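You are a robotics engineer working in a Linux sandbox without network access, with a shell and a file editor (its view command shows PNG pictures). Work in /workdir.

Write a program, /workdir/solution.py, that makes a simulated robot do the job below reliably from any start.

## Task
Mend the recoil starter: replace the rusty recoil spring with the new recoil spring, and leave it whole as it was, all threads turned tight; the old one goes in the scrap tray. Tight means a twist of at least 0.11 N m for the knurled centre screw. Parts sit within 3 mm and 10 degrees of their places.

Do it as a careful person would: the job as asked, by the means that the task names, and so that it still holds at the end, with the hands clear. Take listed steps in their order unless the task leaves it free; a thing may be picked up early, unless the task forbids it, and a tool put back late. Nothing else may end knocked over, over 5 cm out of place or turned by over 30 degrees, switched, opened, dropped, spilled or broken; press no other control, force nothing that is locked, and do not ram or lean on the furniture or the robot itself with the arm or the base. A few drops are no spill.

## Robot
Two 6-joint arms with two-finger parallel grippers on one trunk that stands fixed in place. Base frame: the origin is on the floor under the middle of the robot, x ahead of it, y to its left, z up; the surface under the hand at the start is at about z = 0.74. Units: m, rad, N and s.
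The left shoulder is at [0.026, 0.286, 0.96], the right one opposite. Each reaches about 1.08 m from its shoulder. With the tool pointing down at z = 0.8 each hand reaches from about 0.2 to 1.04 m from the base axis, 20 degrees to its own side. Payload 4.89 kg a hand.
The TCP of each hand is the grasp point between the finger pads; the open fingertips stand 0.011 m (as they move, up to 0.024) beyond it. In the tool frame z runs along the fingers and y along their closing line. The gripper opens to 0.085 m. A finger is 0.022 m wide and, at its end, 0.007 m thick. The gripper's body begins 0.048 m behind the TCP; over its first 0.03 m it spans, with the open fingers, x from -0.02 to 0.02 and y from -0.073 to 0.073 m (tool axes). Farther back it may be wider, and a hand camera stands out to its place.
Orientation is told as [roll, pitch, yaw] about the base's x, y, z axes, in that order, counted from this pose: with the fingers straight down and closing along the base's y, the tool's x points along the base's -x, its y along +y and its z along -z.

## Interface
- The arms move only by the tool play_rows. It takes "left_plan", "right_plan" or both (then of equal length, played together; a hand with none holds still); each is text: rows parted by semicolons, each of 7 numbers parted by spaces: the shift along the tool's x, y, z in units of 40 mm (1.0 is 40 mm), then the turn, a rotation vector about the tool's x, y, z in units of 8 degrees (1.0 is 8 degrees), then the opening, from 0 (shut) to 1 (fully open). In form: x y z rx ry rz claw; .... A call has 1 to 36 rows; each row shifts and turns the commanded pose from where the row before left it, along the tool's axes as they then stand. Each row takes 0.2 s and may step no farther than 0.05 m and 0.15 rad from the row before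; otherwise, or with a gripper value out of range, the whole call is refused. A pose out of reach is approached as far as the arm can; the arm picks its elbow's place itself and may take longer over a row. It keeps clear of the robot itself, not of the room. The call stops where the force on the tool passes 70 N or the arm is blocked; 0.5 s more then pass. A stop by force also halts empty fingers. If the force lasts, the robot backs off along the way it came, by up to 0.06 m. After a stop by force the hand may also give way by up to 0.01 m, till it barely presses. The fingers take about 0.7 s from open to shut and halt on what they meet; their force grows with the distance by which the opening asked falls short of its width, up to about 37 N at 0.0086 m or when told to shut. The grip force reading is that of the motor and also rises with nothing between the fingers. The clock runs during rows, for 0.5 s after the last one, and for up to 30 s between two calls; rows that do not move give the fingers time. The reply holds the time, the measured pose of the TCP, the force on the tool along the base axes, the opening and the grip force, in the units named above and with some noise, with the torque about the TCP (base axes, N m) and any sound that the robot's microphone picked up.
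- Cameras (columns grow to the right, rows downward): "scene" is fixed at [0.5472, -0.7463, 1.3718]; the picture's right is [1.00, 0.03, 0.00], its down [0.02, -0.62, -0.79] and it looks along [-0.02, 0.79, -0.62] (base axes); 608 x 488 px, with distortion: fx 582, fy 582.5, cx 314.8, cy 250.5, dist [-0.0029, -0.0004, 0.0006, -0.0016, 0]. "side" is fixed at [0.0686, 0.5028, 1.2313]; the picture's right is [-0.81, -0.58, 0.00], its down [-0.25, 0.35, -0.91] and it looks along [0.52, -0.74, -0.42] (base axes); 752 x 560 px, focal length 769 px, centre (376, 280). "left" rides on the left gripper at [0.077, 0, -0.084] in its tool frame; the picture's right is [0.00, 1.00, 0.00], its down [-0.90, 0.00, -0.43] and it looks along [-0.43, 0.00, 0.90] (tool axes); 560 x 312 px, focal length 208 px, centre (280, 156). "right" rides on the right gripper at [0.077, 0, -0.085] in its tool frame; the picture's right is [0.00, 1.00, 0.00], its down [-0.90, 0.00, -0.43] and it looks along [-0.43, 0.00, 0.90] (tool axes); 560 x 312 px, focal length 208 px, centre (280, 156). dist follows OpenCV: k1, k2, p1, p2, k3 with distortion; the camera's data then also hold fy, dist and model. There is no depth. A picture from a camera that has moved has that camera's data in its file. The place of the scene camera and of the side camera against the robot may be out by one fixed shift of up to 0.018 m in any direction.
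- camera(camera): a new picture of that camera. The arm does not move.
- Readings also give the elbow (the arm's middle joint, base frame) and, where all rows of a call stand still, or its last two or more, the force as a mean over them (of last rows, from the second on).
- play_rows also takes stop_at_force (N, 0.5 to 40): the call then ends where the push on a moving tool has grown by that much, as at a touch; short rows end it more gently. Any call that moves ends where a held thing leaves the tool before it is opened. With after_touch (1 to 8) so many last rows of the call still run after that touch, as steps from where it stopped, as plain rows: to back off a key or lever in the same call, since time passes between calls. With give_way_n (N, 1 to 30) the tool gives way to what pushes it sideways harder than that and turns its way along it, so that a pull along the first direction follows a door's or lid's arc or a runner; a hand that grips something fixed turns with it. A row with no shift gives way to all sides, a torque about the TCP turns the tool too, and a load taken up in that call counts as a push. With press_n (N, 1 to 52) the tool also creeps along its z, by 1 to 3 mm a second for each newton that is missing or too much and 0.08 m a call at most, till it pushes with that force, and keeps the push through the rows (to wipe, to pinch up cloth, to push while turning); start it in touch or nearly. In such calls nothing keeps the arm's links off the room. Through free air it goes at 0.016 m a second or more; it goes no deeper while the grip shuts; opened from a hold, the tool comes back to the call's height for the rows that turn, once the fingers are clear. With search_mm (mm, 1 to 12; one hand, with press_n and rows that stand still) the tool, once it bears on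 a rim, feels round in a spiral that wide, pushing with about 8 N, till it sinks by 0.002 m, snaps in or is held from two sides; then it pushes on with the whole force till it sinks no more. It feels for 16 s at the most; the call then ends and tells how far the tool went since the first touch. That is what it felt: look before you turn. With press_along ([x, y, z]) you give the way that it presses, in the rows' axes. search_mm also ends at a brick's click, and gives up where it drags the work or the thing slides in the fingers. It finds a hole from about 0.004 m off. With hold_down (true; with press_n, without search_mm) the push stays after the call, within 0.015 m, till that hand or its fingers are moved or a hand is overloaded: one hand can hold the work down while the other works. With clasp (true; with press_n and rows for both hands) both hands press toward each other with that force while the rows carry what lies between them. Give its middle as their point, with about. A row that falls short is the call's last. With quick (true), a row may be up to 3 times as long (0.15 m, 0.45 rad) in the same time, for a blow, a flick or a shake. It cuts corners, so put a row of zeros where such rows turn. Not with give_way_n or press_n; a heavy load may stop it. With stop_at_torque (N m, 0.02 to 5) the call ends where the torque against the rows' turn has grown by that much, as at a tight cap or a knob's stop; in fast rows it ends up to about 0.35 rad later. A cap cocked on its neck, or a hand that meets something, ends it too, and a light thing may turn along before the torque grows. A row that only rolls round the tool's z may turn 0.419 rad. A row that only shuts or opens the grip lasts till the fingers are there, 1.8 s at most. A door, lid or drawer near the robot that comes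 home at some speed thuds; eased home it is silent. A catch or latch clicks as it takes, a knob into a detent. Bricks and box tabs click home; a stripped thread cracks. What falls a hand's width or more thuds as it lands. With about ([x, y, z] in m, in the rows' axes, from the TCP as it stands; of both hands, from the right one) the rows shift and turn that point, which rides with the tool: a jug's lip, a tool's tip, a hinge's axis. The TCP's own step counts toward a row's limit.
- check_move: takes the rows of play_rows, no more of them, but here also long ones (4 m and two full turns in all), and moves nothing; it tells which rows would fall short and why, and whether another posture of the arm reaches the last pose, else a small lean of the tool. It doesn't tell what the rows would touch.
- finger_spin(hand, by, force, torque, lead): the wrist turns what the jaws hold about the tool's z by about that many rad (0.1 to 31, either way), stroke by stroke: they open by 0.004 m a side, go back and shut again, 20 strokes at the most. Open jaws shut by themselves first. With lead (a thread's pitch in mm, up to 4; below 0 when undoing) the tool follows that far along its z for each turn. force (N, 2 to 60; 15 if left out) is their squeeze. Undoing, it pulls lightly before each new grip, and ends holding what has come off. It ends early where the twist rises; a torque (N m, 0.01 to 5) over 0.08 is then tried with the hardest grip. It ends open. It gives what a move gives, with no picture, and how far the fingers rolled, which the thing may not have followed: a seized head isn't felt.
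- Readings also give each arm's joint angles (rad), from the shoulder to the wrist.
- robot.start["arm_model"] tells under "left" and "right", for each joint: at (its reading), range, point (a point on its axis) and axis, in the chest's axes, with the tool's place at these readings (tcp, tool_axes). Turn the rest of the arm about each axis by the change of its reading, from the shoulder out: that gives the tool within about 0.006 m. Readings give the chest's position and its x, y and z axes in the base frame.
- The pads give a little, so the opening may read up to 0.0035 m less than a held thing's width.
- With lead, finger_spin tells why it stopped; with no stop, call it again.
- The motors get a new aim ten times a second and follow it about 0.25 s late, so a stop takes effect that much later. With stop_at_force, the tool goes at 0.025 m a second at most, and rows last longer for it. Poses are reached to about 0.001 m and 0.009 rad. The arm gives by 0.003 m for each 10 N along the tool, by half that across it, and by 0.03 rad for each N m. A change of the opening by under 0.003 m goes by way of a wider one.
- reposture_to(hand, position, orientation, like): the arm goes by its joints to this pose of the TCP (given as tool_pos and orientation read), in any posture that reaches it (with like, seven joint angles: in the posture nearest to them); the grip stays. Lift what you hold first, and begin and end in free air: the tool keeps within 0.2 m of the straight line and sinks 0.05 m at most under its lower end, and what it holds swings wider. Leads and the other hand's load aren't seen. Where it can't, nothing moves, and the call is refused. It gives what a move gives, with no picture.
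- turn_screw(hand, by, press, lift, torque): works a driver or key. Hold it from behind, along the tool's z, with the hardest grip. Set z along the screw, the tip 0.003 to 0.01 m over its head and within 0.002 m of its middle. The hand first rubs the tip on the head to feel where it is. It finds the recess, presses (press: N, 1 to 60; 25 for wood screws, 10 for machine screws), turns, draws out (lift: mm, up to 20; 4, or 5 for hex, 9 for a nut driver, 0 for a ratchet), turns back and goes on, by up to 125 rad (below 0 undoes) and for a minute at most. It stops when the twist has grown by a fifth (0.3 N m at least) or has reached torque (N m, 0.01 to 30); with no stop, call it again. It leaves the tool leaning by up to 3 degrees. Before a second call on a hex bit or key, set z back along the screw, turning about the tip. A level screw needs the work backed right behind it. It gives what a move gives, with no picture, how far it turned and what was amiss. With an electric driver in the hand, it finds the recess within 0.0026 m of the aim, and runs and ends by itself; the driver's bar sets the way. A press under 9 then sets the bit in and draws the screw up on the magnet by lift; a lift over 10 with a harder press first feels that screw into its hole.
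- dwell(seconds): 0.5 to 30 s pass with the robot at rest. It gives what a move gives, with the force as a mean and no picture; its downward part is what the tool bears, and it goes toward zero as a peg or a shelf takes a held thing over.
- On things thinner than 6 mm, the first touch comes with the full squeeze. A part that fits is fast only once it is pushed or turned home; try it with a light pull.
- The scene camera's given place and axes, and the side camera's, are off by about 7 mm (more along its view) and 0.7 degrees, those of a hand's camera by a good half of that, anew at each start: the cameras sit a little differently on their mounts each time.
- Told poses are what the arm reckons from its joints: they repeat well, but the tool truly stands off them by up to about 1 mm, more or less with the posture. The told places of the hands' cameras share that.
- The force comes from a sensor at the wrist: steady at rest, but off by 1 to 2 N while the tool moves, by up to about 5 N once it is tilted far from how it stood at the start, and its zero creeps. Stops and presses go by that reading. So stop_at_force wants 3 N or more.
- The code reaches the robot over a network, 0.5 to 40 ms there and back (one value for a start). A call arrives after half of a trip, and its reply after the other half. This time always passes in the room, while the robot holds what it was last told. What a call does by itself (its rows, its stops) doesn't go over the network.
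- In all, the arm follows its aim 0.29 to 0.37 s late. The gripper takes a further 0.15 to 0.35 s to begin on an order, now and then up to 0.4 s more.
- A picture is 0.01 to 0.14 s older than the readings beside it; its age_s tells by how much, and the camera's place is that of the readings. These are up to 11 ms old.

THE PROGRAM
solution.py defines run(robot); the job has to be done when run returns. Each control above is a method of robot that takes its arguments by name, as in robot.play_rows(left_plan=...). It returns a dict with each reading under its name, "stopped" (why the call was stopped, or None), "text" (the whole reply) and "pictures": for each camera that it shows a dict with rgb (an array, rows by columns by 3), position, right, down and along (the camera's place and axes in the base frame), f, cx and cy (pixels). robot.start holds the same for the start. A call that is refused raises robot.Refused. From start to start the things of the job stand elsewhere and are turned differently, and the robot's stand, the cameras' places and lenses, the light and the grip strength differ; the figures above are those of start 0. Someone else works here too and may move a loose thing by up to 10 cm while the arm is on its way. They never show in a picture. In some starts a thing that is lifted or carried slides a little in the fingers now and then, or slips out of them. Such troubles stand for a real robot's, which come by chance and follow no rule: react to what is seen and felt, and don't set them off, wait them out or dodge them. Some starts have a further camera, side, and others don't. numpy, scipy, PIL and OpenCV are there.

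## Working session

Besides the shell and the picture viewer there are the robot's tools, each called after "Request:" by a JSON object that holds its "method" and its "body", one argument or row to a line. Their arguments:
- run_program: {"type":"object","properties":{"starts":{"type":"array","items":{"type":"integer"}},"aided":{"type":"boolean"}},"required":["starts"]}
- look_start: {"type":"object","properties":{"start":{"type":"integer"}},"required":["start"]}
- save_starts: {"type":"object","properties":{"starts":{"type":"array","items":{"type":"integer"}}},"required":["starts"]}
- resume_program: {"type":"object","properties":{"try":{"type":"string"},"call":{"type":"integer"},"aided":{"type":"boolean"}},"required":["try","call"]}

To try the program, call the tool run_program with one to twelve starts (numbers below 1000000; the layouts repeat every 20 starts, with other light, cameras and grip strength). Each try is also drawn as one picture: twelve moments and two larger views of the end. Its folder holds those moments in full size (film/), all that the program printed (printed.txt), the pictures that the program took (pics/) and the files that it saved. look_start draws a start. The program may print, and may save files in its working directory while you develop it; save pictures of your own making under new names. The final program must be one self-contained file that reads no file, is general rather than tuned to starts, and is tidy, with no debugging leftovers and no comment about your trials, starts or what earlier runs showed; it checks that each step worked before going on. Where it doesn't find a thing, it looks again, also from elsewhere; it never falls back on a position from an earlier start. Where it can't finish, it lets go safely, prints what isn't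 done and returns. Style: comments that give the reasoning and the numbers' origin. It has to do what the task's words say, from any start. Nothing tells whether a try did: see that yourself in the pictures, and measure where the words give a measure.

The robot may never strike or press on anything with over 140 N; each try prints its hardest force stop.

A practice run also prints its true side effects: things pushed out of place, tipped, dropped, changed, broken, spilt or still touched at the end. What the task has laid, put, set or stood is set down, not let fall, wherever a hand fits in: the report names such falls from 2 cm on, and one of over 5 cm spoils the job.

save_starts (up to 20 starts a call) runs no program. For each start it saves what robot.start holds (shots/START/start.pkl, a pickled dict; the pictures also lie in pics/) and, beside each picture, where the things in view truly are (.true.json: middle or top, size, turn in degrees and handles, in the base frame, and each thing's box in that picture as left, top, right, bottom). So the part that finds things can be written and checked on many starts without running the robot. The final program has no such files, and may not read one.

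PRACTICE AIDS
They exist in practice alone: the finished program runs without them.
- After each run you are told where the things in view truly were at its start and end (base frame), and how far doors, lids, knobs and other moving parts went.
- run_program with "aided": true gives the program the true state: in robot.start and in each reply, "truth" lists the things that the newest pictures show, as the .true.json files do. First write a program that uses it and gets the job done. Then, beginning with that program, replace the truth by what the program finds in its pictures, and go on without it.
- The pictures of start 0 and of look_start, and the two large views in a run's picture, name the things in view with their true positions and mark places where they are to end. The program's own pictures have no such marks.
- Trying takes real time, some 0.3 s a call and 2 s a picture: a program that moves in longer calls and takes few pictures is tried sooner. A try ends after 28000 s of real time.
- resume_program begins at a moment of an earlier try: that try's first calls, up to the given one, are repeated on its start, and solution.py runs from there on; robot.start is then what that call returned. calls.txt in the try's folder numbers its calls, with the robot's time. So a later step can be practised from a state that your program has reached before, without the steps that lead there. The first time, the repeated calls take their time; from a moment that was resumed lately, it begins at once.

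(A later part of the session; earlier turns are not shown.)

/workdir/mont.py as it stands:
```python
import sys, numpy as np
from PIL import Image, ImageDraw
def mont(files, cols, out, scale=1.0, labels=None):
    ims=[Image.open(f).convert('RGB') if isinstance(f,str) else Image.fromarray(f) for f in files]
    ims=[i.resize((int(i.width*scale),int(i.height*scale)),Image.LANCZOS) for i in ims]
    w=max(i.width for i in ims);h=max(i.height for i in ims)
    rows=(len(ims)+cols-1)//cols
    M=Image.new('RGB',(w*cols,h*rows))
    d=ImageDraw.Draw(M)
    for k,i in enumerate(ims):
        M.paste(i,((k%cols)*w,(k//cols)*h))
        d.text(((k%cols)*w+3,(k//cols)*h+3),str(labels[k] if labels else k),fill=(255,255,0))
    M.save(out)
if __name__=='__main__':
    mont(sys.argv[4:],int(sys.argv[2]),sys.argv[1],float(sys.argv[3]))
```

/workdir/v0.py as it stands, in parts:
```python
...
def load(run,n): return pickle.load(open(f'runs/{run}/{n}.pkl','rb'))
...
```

View /workdir/m.png

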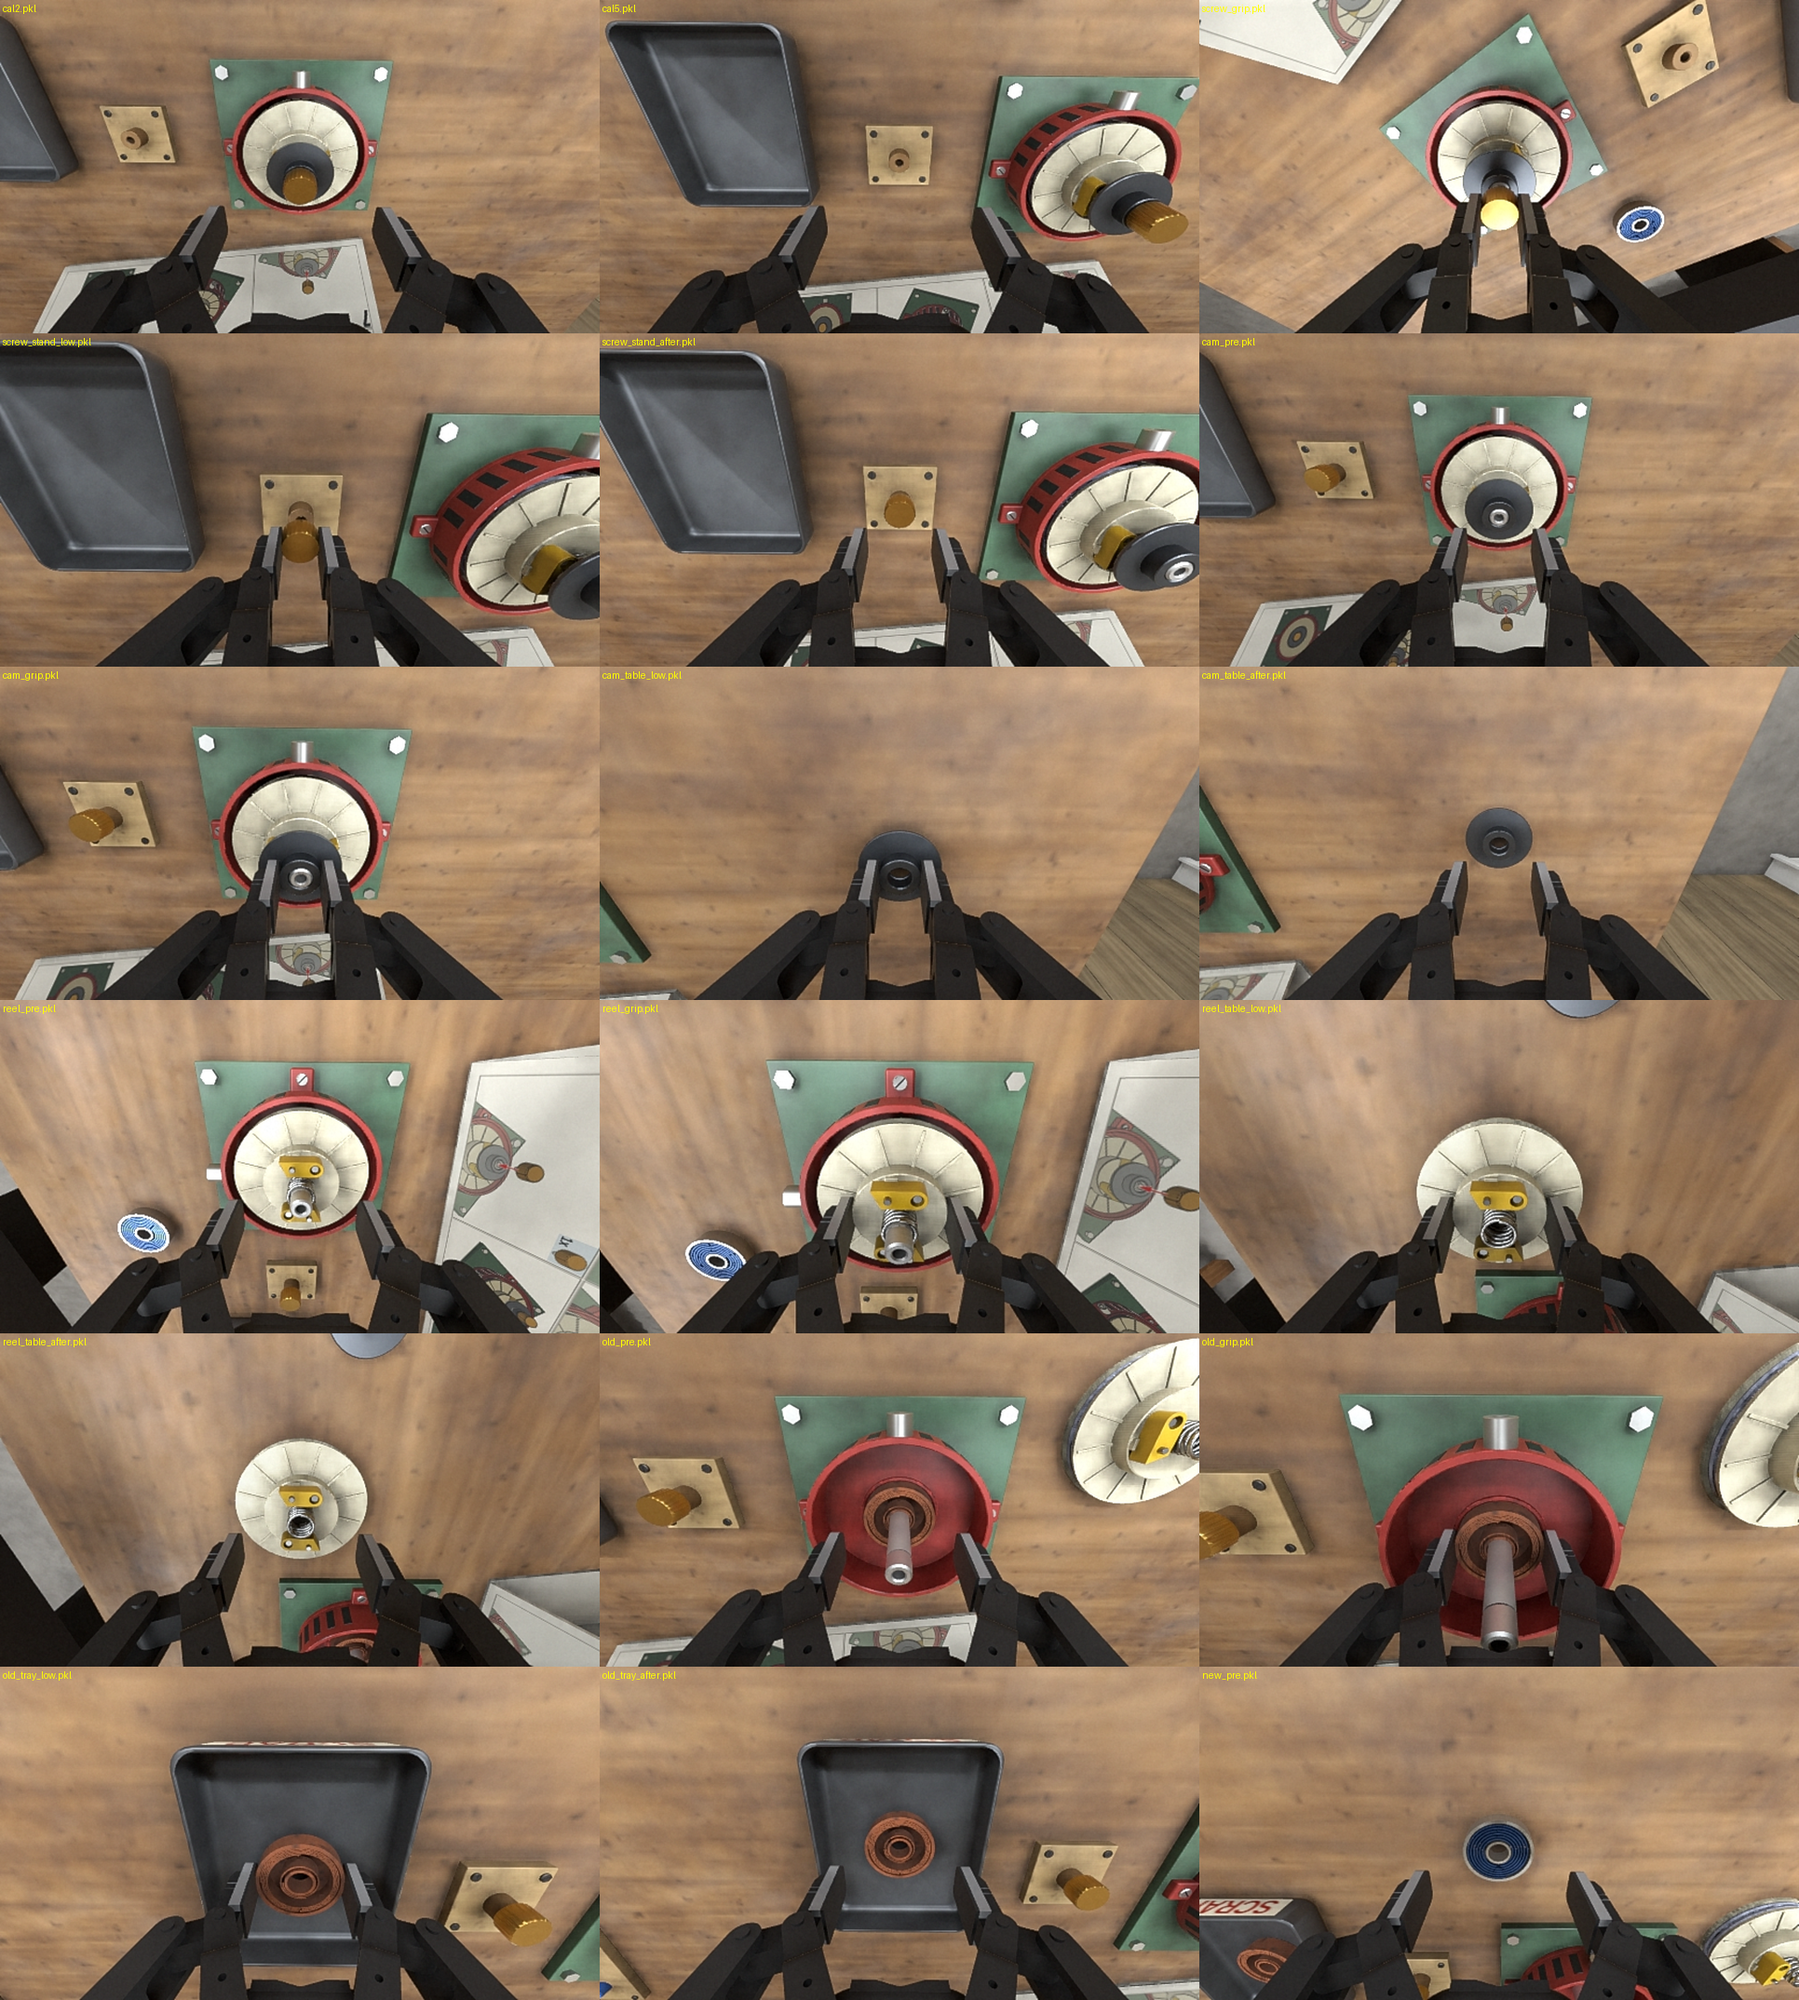

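View /workdir/m2.png

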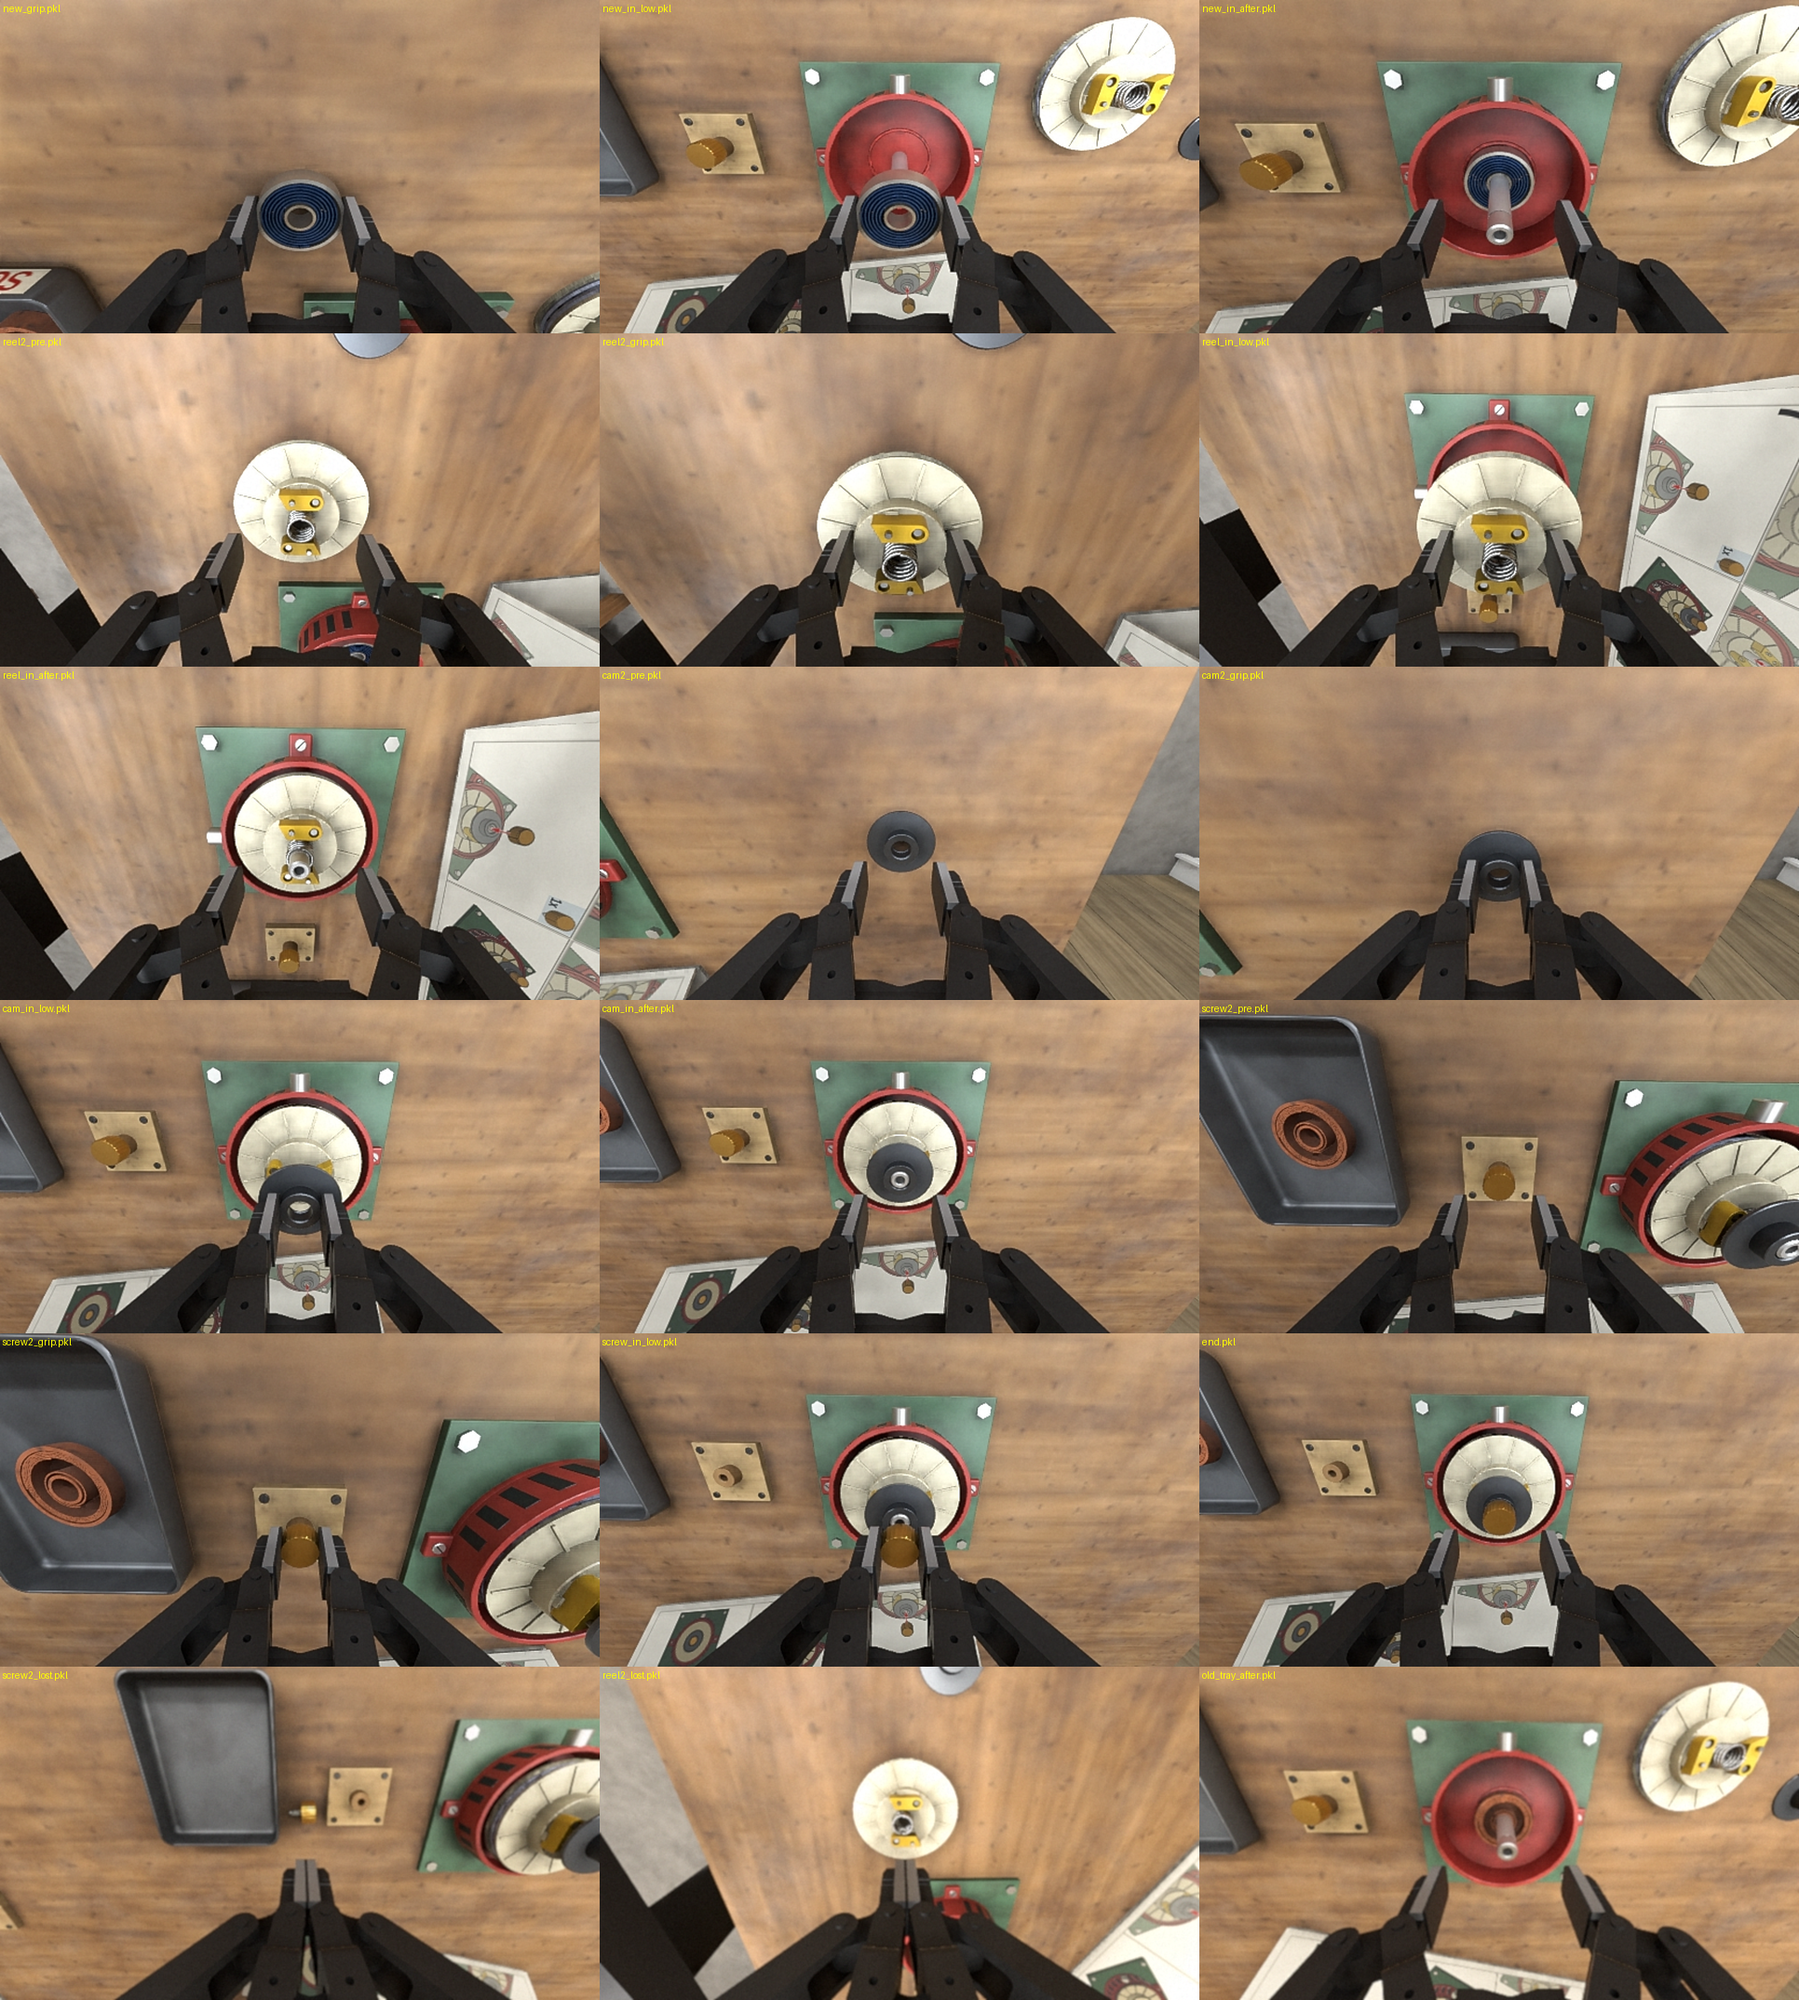

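```bash
cd /workdir && cat > stat1.py <<'E'
from v0 import *
import glob
runs=['013_start%d'%i for i in (2,3,4)]+['017_start%d'%i for i in (5,6,7,8,9,10,11,13)]
def tru(d,n):
    for t in d['truth']:
        if t['name']==n: return np.array(t['centre'])
def bench(rgb):
    a=rgb[:200].reshape(-1,3).astype(float)+4
    u=np.log(a[:,0]/a[:,1]);v=np.log(a[:,1]/a[:,2])
    k=(u>0.12)&(u<0.55)&(v>0.12)&(v<0.65)
    return np.median(a[k],0)
for r in runs:
    s=r
    for n in ['survey','cal2','cam2_pre','reel2_pre','new_pre','old_tray_low']:
        b=bench(load(r,n)['pic']['rgb']);s+='  %3d %.2f %.2f'%(b[1],np.log(b[0]/b[1]),np.log(b[1]/b[2]))
    print(s)
d=load(runs[0],'new_pre');print(d['pic'].keys());print([ (t['name'],t.get('yaw')) for t in load(runs[0],'survey')['truth']])
for r in runs:
    print(r,[(t['name'][:8],t.get('yaw')) for t in load(r,'survey')['truth'] if 'spring' in t['name'] or 'cam' in t['name'] or 'tray' in t['name']], load(r,'survey')['pic']['f'],load(r,'survey')['pic'].get('dist'))
E
python3 stat1.py; python3 -c "
import pickle,numpy as np,cv2
from mont import mont
ims=[]
for n in ['new_pre','new_in_low','cam2_pre','cam_in_low','screw2_pre','screw_in_low','cal5','old_pre']:
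  for r in ['013_start2','017_start5','017_start6','017_start7','017_start9','017_start10','017_start11','017_start13']:
    try: im=pickle.load(open(f'runs/{r}/{n}.pkl','rb'))['pic']['rgb']
    except: im=np.zeros((312,560,3),np.uint8)
    ims.append(im[120:240,220:340])
mont(ims,8,'m.png',2)"
```

```text
013_start2  126 0.23 0.27  118 0.25 0.30  124 0.25 0.29  124 0.23 0.27  110 0.25 0.31  103 0.26 0.27
013_start3  132 0.22 0.32  122 0.25 0.32  125 0.24 0.32  137 0.22 0.30  117 0.26 0.33  113 0.24 0.31
013_start4  161 0.21 0.24  141 0.23 0.26  142 0.22 0.25  134 0.21 0.24  150 0.23 0.25  131 0.23 0.24
017_start5  122 0.20 0.22  119 0.22 0.24  120 0.22 0.22  112 0.19 0.21  123 0.22 0.24   97 0.23 0.22
017_start6  155 0.23 0.28  159 0.24 0.30  158 0.24 0.30  160 0.23 0.28  145 0.24 0.31  138 0.25 0.30
017_start7  150 0.24 0.32  148 0.25 0.33  139 0.25 0.32  153 0.23 0.30  131 0.25 0.34  120 0.26 0.32
017_start8  156 0.20 0.25  134 0.21 0.25  152 0.21 0.24  158 0.20 0.24  141 0.21 0.25  139 0.22 0.25
017_start9  149 0.21 0.26  131 0.22 0.27  139 0.22 0.27  130 0.21 0.24  124 0.23 0.27  132 0.23 0.26
017_start10  148 0.21 0.25  133 0.23 0.27  129 0.23 0.26  138 0.21 0.25  142 0.22 0.26  114 0.24 0.26
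017_start11  136 0.27 0.31  120 0.29 0.32  130 0.28 0.32  121 0.28 0.31  125 0.30 0.32  121 0.29 0.31
017_start13  123 0.27 0.29  140 0.27 0.31  118 0.28 0.28  144 0.26 0.31  145 0.26 0.30  136 0.27 0.30
dict_keys(['position', 'right', 'down', 'along', 'f', 'cx', 'cy', 'age_s', 'rgb'])
[('new recoil spring', 6.0), ('rope reel', -90.0), ('yellow starter pawl', -90.0), ('yellow starter pawl', 90.0), ('cam plate', -90.0), ('knurled centre screw', -90.0), ('scrap tray', 90.0), ('starter leaflet', -106.0), ('bronze pivot bush', -90.0), ('bronze pivot bush', -90.0), ('rubber damper', -90.0), ('rubber damper', -90.0)]
013_start2 [('new reco', 6.0), ('cam plat', -90.0), ('scrap tr', 90.0)] 207.7 None
013_start3 [('new reco', 168.0), ('cam plat', -90.0), ('scrap tr', 90.0), ('scrap tr', -90.0)] 207.7 None
013_start4 [('new reco', 137.0), ('cam plat', -90.0), ('scrap tr', 90.0)] 207.7 None
017_start5 [('new reco', -146.0), ('cam plat', -90.0), ('scrap tr', 90.0)] 207.7 None
017_start6 [('new reco', -140.0), ('cam plat', -90.0), ('scrap tr', 90.0), ('scrap tr', -90.0)] 207.7 None
017_start7 [('new reco', -139.0), ('cam plat', -90.0), ('scrap tr', 90.0), ('scrap tr', -90.0)] 207.7 None
017_start8 [('new reco', 15.0), ('cam plat', -90.0), ('scrap tr', 90.0), ('scrap tr', -90.0)] 207.7 None
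017_start9 [('new reco', -30.0), ('cam plat', -90.0), ('scrap tr', 90.0), ('scrap tr', -90.0)] 207.7 None
017_start10 [('new reco', 23.0), ('cam plat', -90.0), ('scrap tr', 90.0), ('scrap tr', -90.0)] 207.7 None
017_start11 [('new reco', -96.0), ('cam plat', -90.0), ('scrap tr', 90.0)] 207.7 None
017_start13 [('new reco', -95.0), ('cam plat', -45.0), ('scrap tr', 135.0)] 207.7 None
```

View /workdir/m.png

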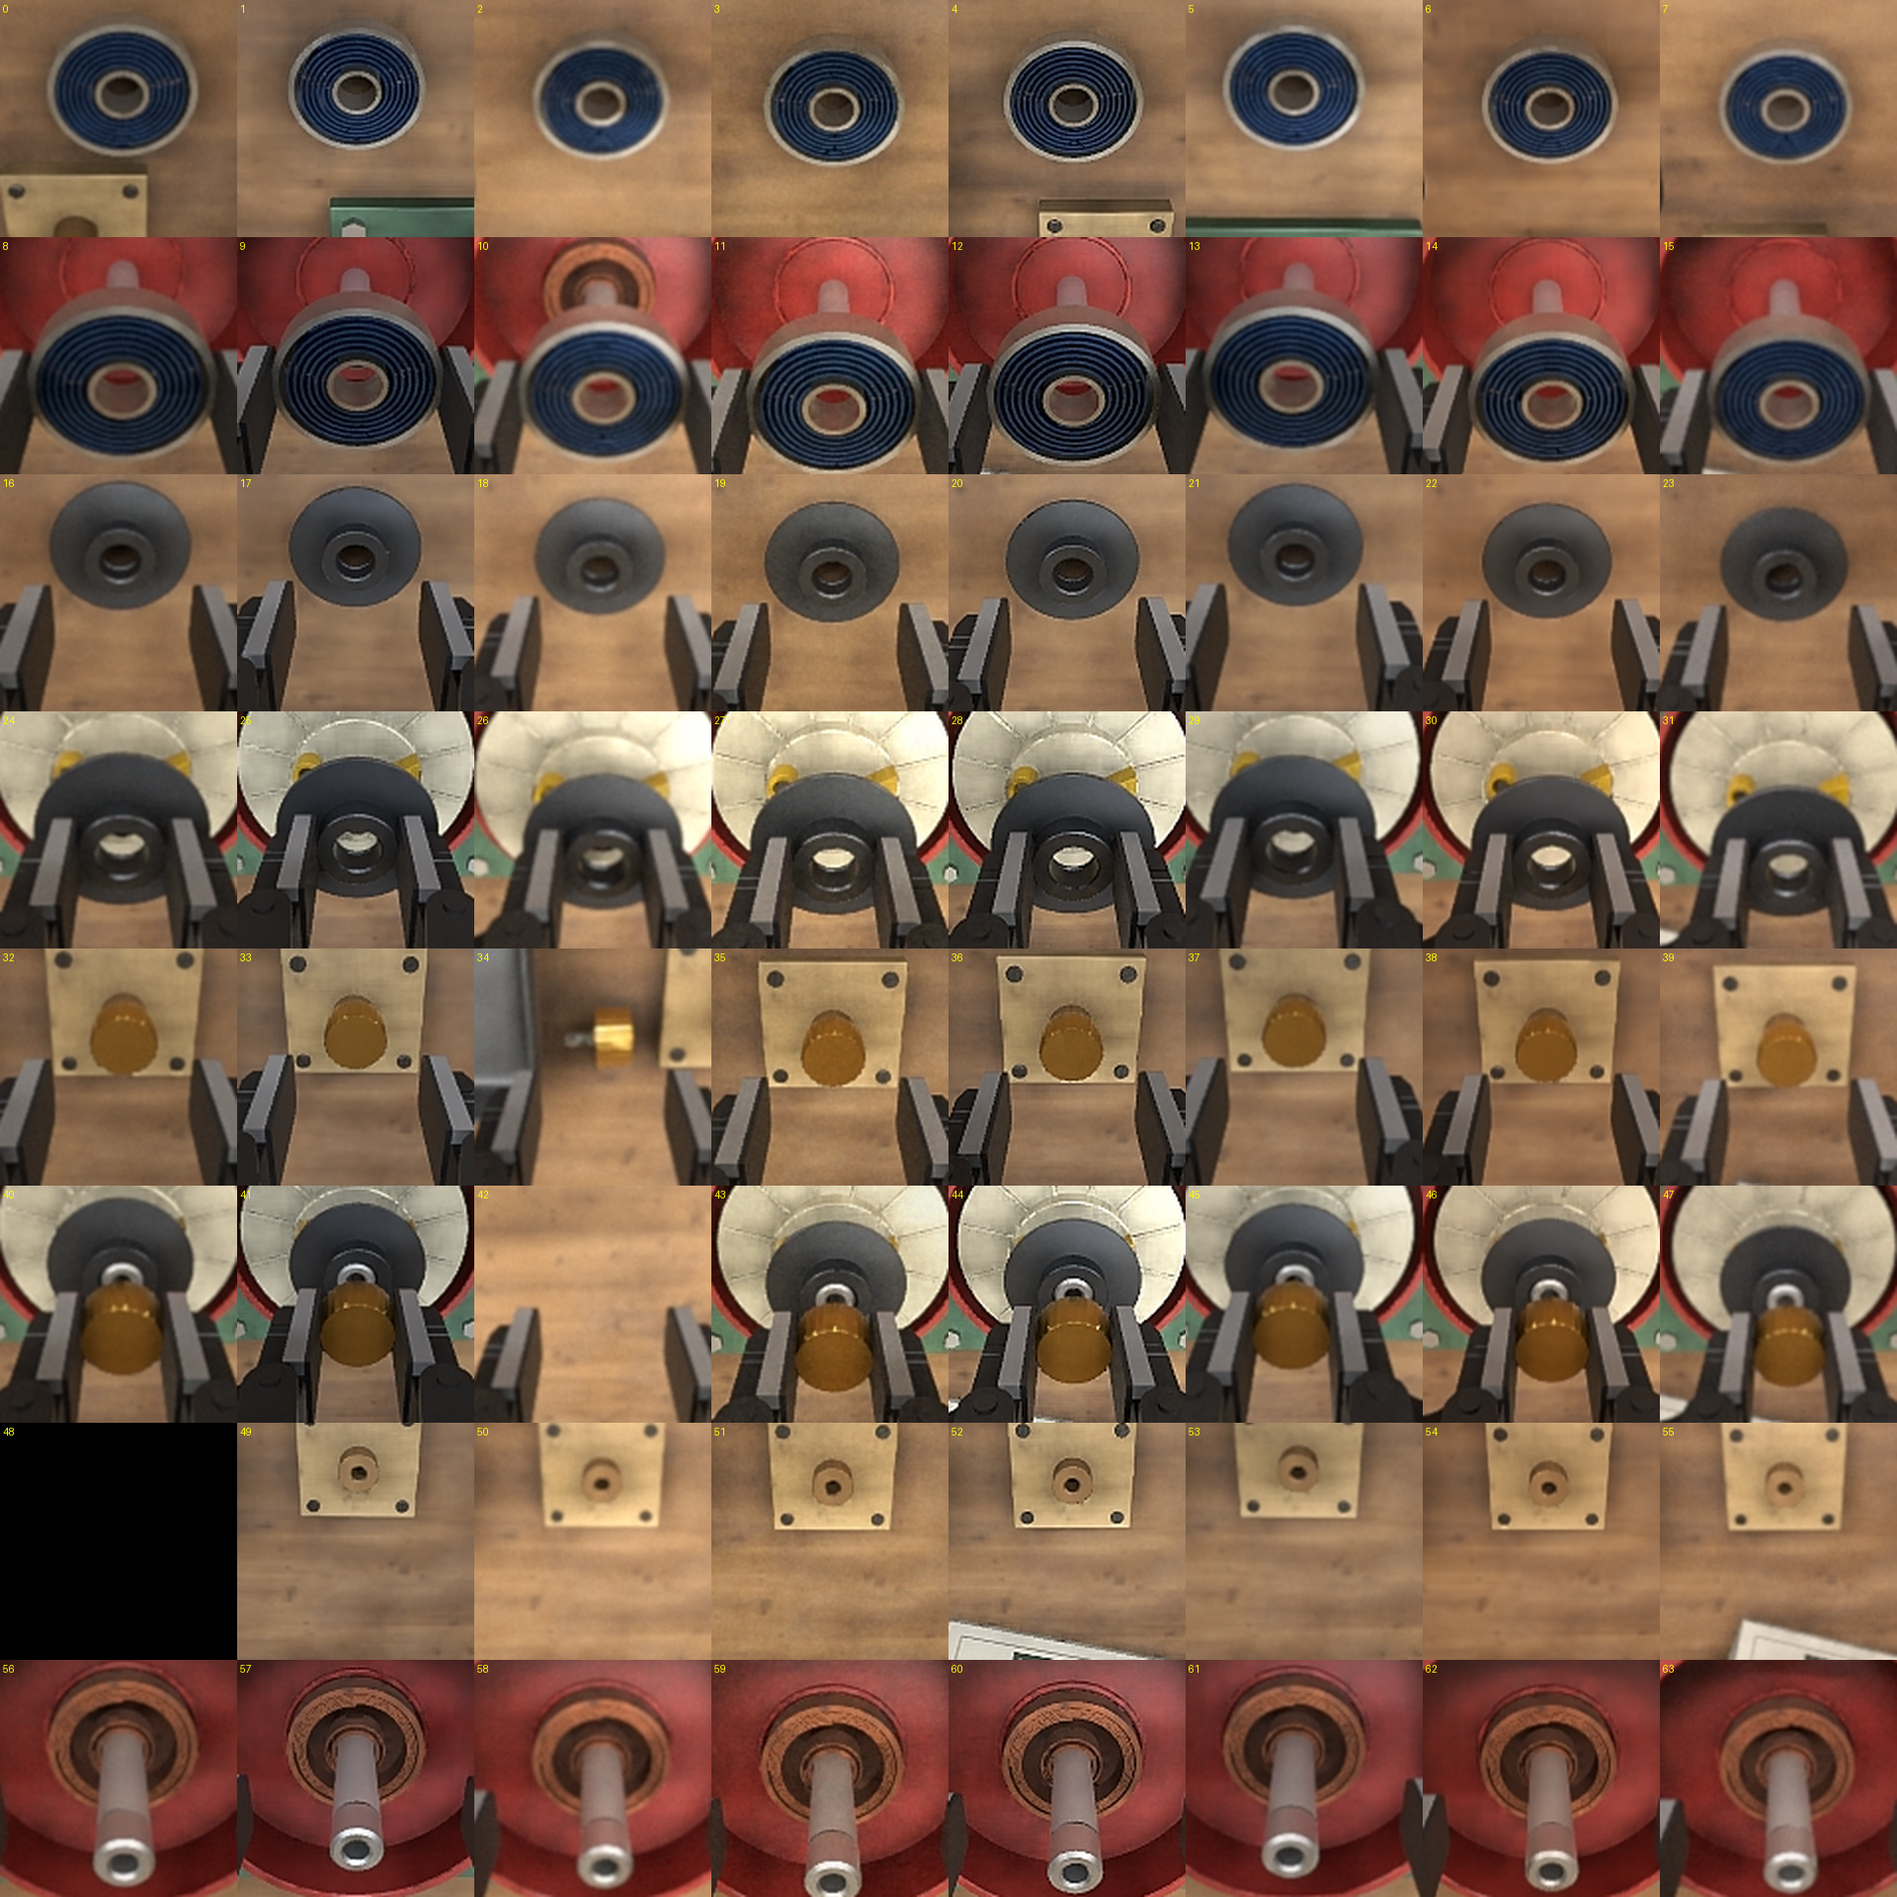

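```bash
cd /workdir && python3 -c "
import json,glob,pickle
for s in range(20):
    T={}
    for f in glob.glob(f'shots/{s}/pics/*.true.json'):
        d=json.load(open(f))
        L=d if isinstance(d,list) else d.get('things',d)
        for t in L:
            if 'centre' in t or 'middle' in t:
                c=t.get('centre',t.get('middle'))
                if any(k in t['name'] for k in ('tray','new rec','rope reel','leaflet')): T[(t['name'][:10],tuple(c[:2]))]=(t.get('yaw'),t['size'][:2] if 'tray' in t['name'] else '')
    print(s,[(k[0],k[1],v[0])+((v[1],) if v[1] else ()) for k,v in sorted(T.items())])
"; python3 -c "
from mont import mont
import glob
mont([glob.glob(f'shots/{s}/pics/*_scene.png')[0] for s in (0,1,3,6,8,12,13,14,15,17,18,19)],3,'m.png',1.0,(0,1,3,6,8,12,13,14,15,17,18,19))"
```

```text
0 [('new recoil', (0.454, 0.042), -13.0), ('rope reel', (0.61, 0.02), -90.0), ('scrap tray', (0.57, -0.285), -90.0, [0.12, 0.15]), ('starter le', (0.849, -0.085), -77.0)]
1 [('new recoil', (0.64, -0.095), -176.0), ('rope reel', (0.71, 0.12), -90.0), ('scrap tray', (0.506, -0.076), 92.0, [0.12, 0.15])]
2 [('new recoil', (0.431, -0.125), 6.0), ('rope reel', (0.51, 0.02), -90.0), ('scrap tray', (0.47, -0.285), -90.0, [0.12, 0.15]), ('starter le', (0.754, -0.097), -106.0)]
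3 [('new recoil', (0.389, -0.005), 168.0), ('rope reel', (0.56, 0.17), -90.0), ('scrap tray', (0.52, -0.135), -90.0, [0.12, 0.15]), ('starter le', (0.866, 0.128), -87.0)]
4 [('new recoil', (0.375, 0.118), 137.0), ('rope reel', (0.51, 0.12), -90.0), ('scrap tray', (0.47, -0.185), -90.0, [0.12, 0.15]), ('starter le', (0.784, 0.072), -99.0)]
5 [('new recoil', (0.314, -0.028), -146.0), ('rope reel', (0.51, 0.02), -90.0), ('scrap tray', (0.47, -0.285), -90.0, [0.12, 0.15]), ('starter le', (0.797, -0.002), -78.0)]
6 [('new recoil', (0.386, 0.041), -140.0), ('rope reel', (0.56, 0.17), -90.0), ('scrap tray', (0.52, -0.135), -90.0, [0.12, 0.15]), ('starter le', (0.867, 0.076), -107.0)]
7 [('new recoil', (0.473, 0.163), -139.0), ('rope reel', (0.66, 0.17), -90.0), ('scrap tray', (0.62, -0.135), -90.0, [0.12, 0.15])]
8 [('new recoil', (0.344, 0.135), 15.0), ('rope reel', (0.51, 0.22), -90.0), ('scrap tray', (0.47, -0.085), -90.0, [0.12, 0.15]), ('starter le', (0.764, 0.108), -82.0)]
9 [('new recoil', (0.464, -0.01), -30.0), ('rope reel', (0.56, 0.17), -90.0), ('scrap tray', (0.52, -0.135), -90.0, [0.12, 0.15]), ('starter le', (0.791, 0.112), -104.0)]
10 [('new recoil', (0.504, 0.193), 23.0), ('rope reel', (0.66, 0.17), -90.0), ('scrap tray', (0.62, -0.135), -90.0, [0.12, 0.15])]
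11 [('new recoil', (0.341, 0.043), -96.0), ('rope reel', (0.51, 0.12), -90.0), ('scrap tray', (0.47, -0.185), -90.0, [0.12, 0.15]), ('starter le', (0.778, 0.114), -82.0)]
12 [('new recoil', (0.581, -0.032), -19.0), ('rope reel', (0.71, 0.12), -90.0), ('scrap tray', (0.67, -0.185), -90.0, [0.12, 0.15])]
13 [('new recoil', (0.802, -0.026), -95.0), ('rope reel', (0.771, 0.163), -45.0)]
14 [('new recoil', (0.389, 0.05), 16.0), ('rope reel', (0.56, 0.02), -90.0), ('scrap tray', (0.369, -0.213), 119.0, [0.12, 0.15])]
15 [('new recoil', (0.415, 0.041), -53.0), ('rope reel', (0.61, 0.12), -90.0), ('scrap tray', (0.57, -0.185), -90.0, [0.12, 0.15]), ('starter le', (0.865, 0.179), -90.0)]
16 [('new recoil', (0.409, 0.037), -149.0), ('rope reel', (0.56, 0.07), -90.0), ('scrap tray', (0.52, -0.235), -90.0, [0.12, 0.15]), ('starter le', (0.789, 0.073), -100.0)]
17 [('new recoil', (0.305, 0.032), -70.0), ('rope reel', (0.51, 0.12), -90.0), ('scrap tray', (0.47, -0.185), -90.0, [0.12, 0.15]), ('starter le', (0.717, 0.001), -100.0)]
18 [('new recoil', (0.394, 0.029), -16.0), ('rope reel', (0.51, 0.17), -90.0), ('scrap tray', (0.47, -0.135), -90.0, [0.12, 0.15]), ('starter le', (0.728, 0.09), -103.0)]
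19 [('new recoil', (0.31, 0.114), -3.0), ('rope reel', (0.51, 0.17), -90.0), ('scrap tray', (0.47, -0.135), -90.0, [0.12, 0.15]), ('starter le', (0.769, 0.142), -92.0)]
```

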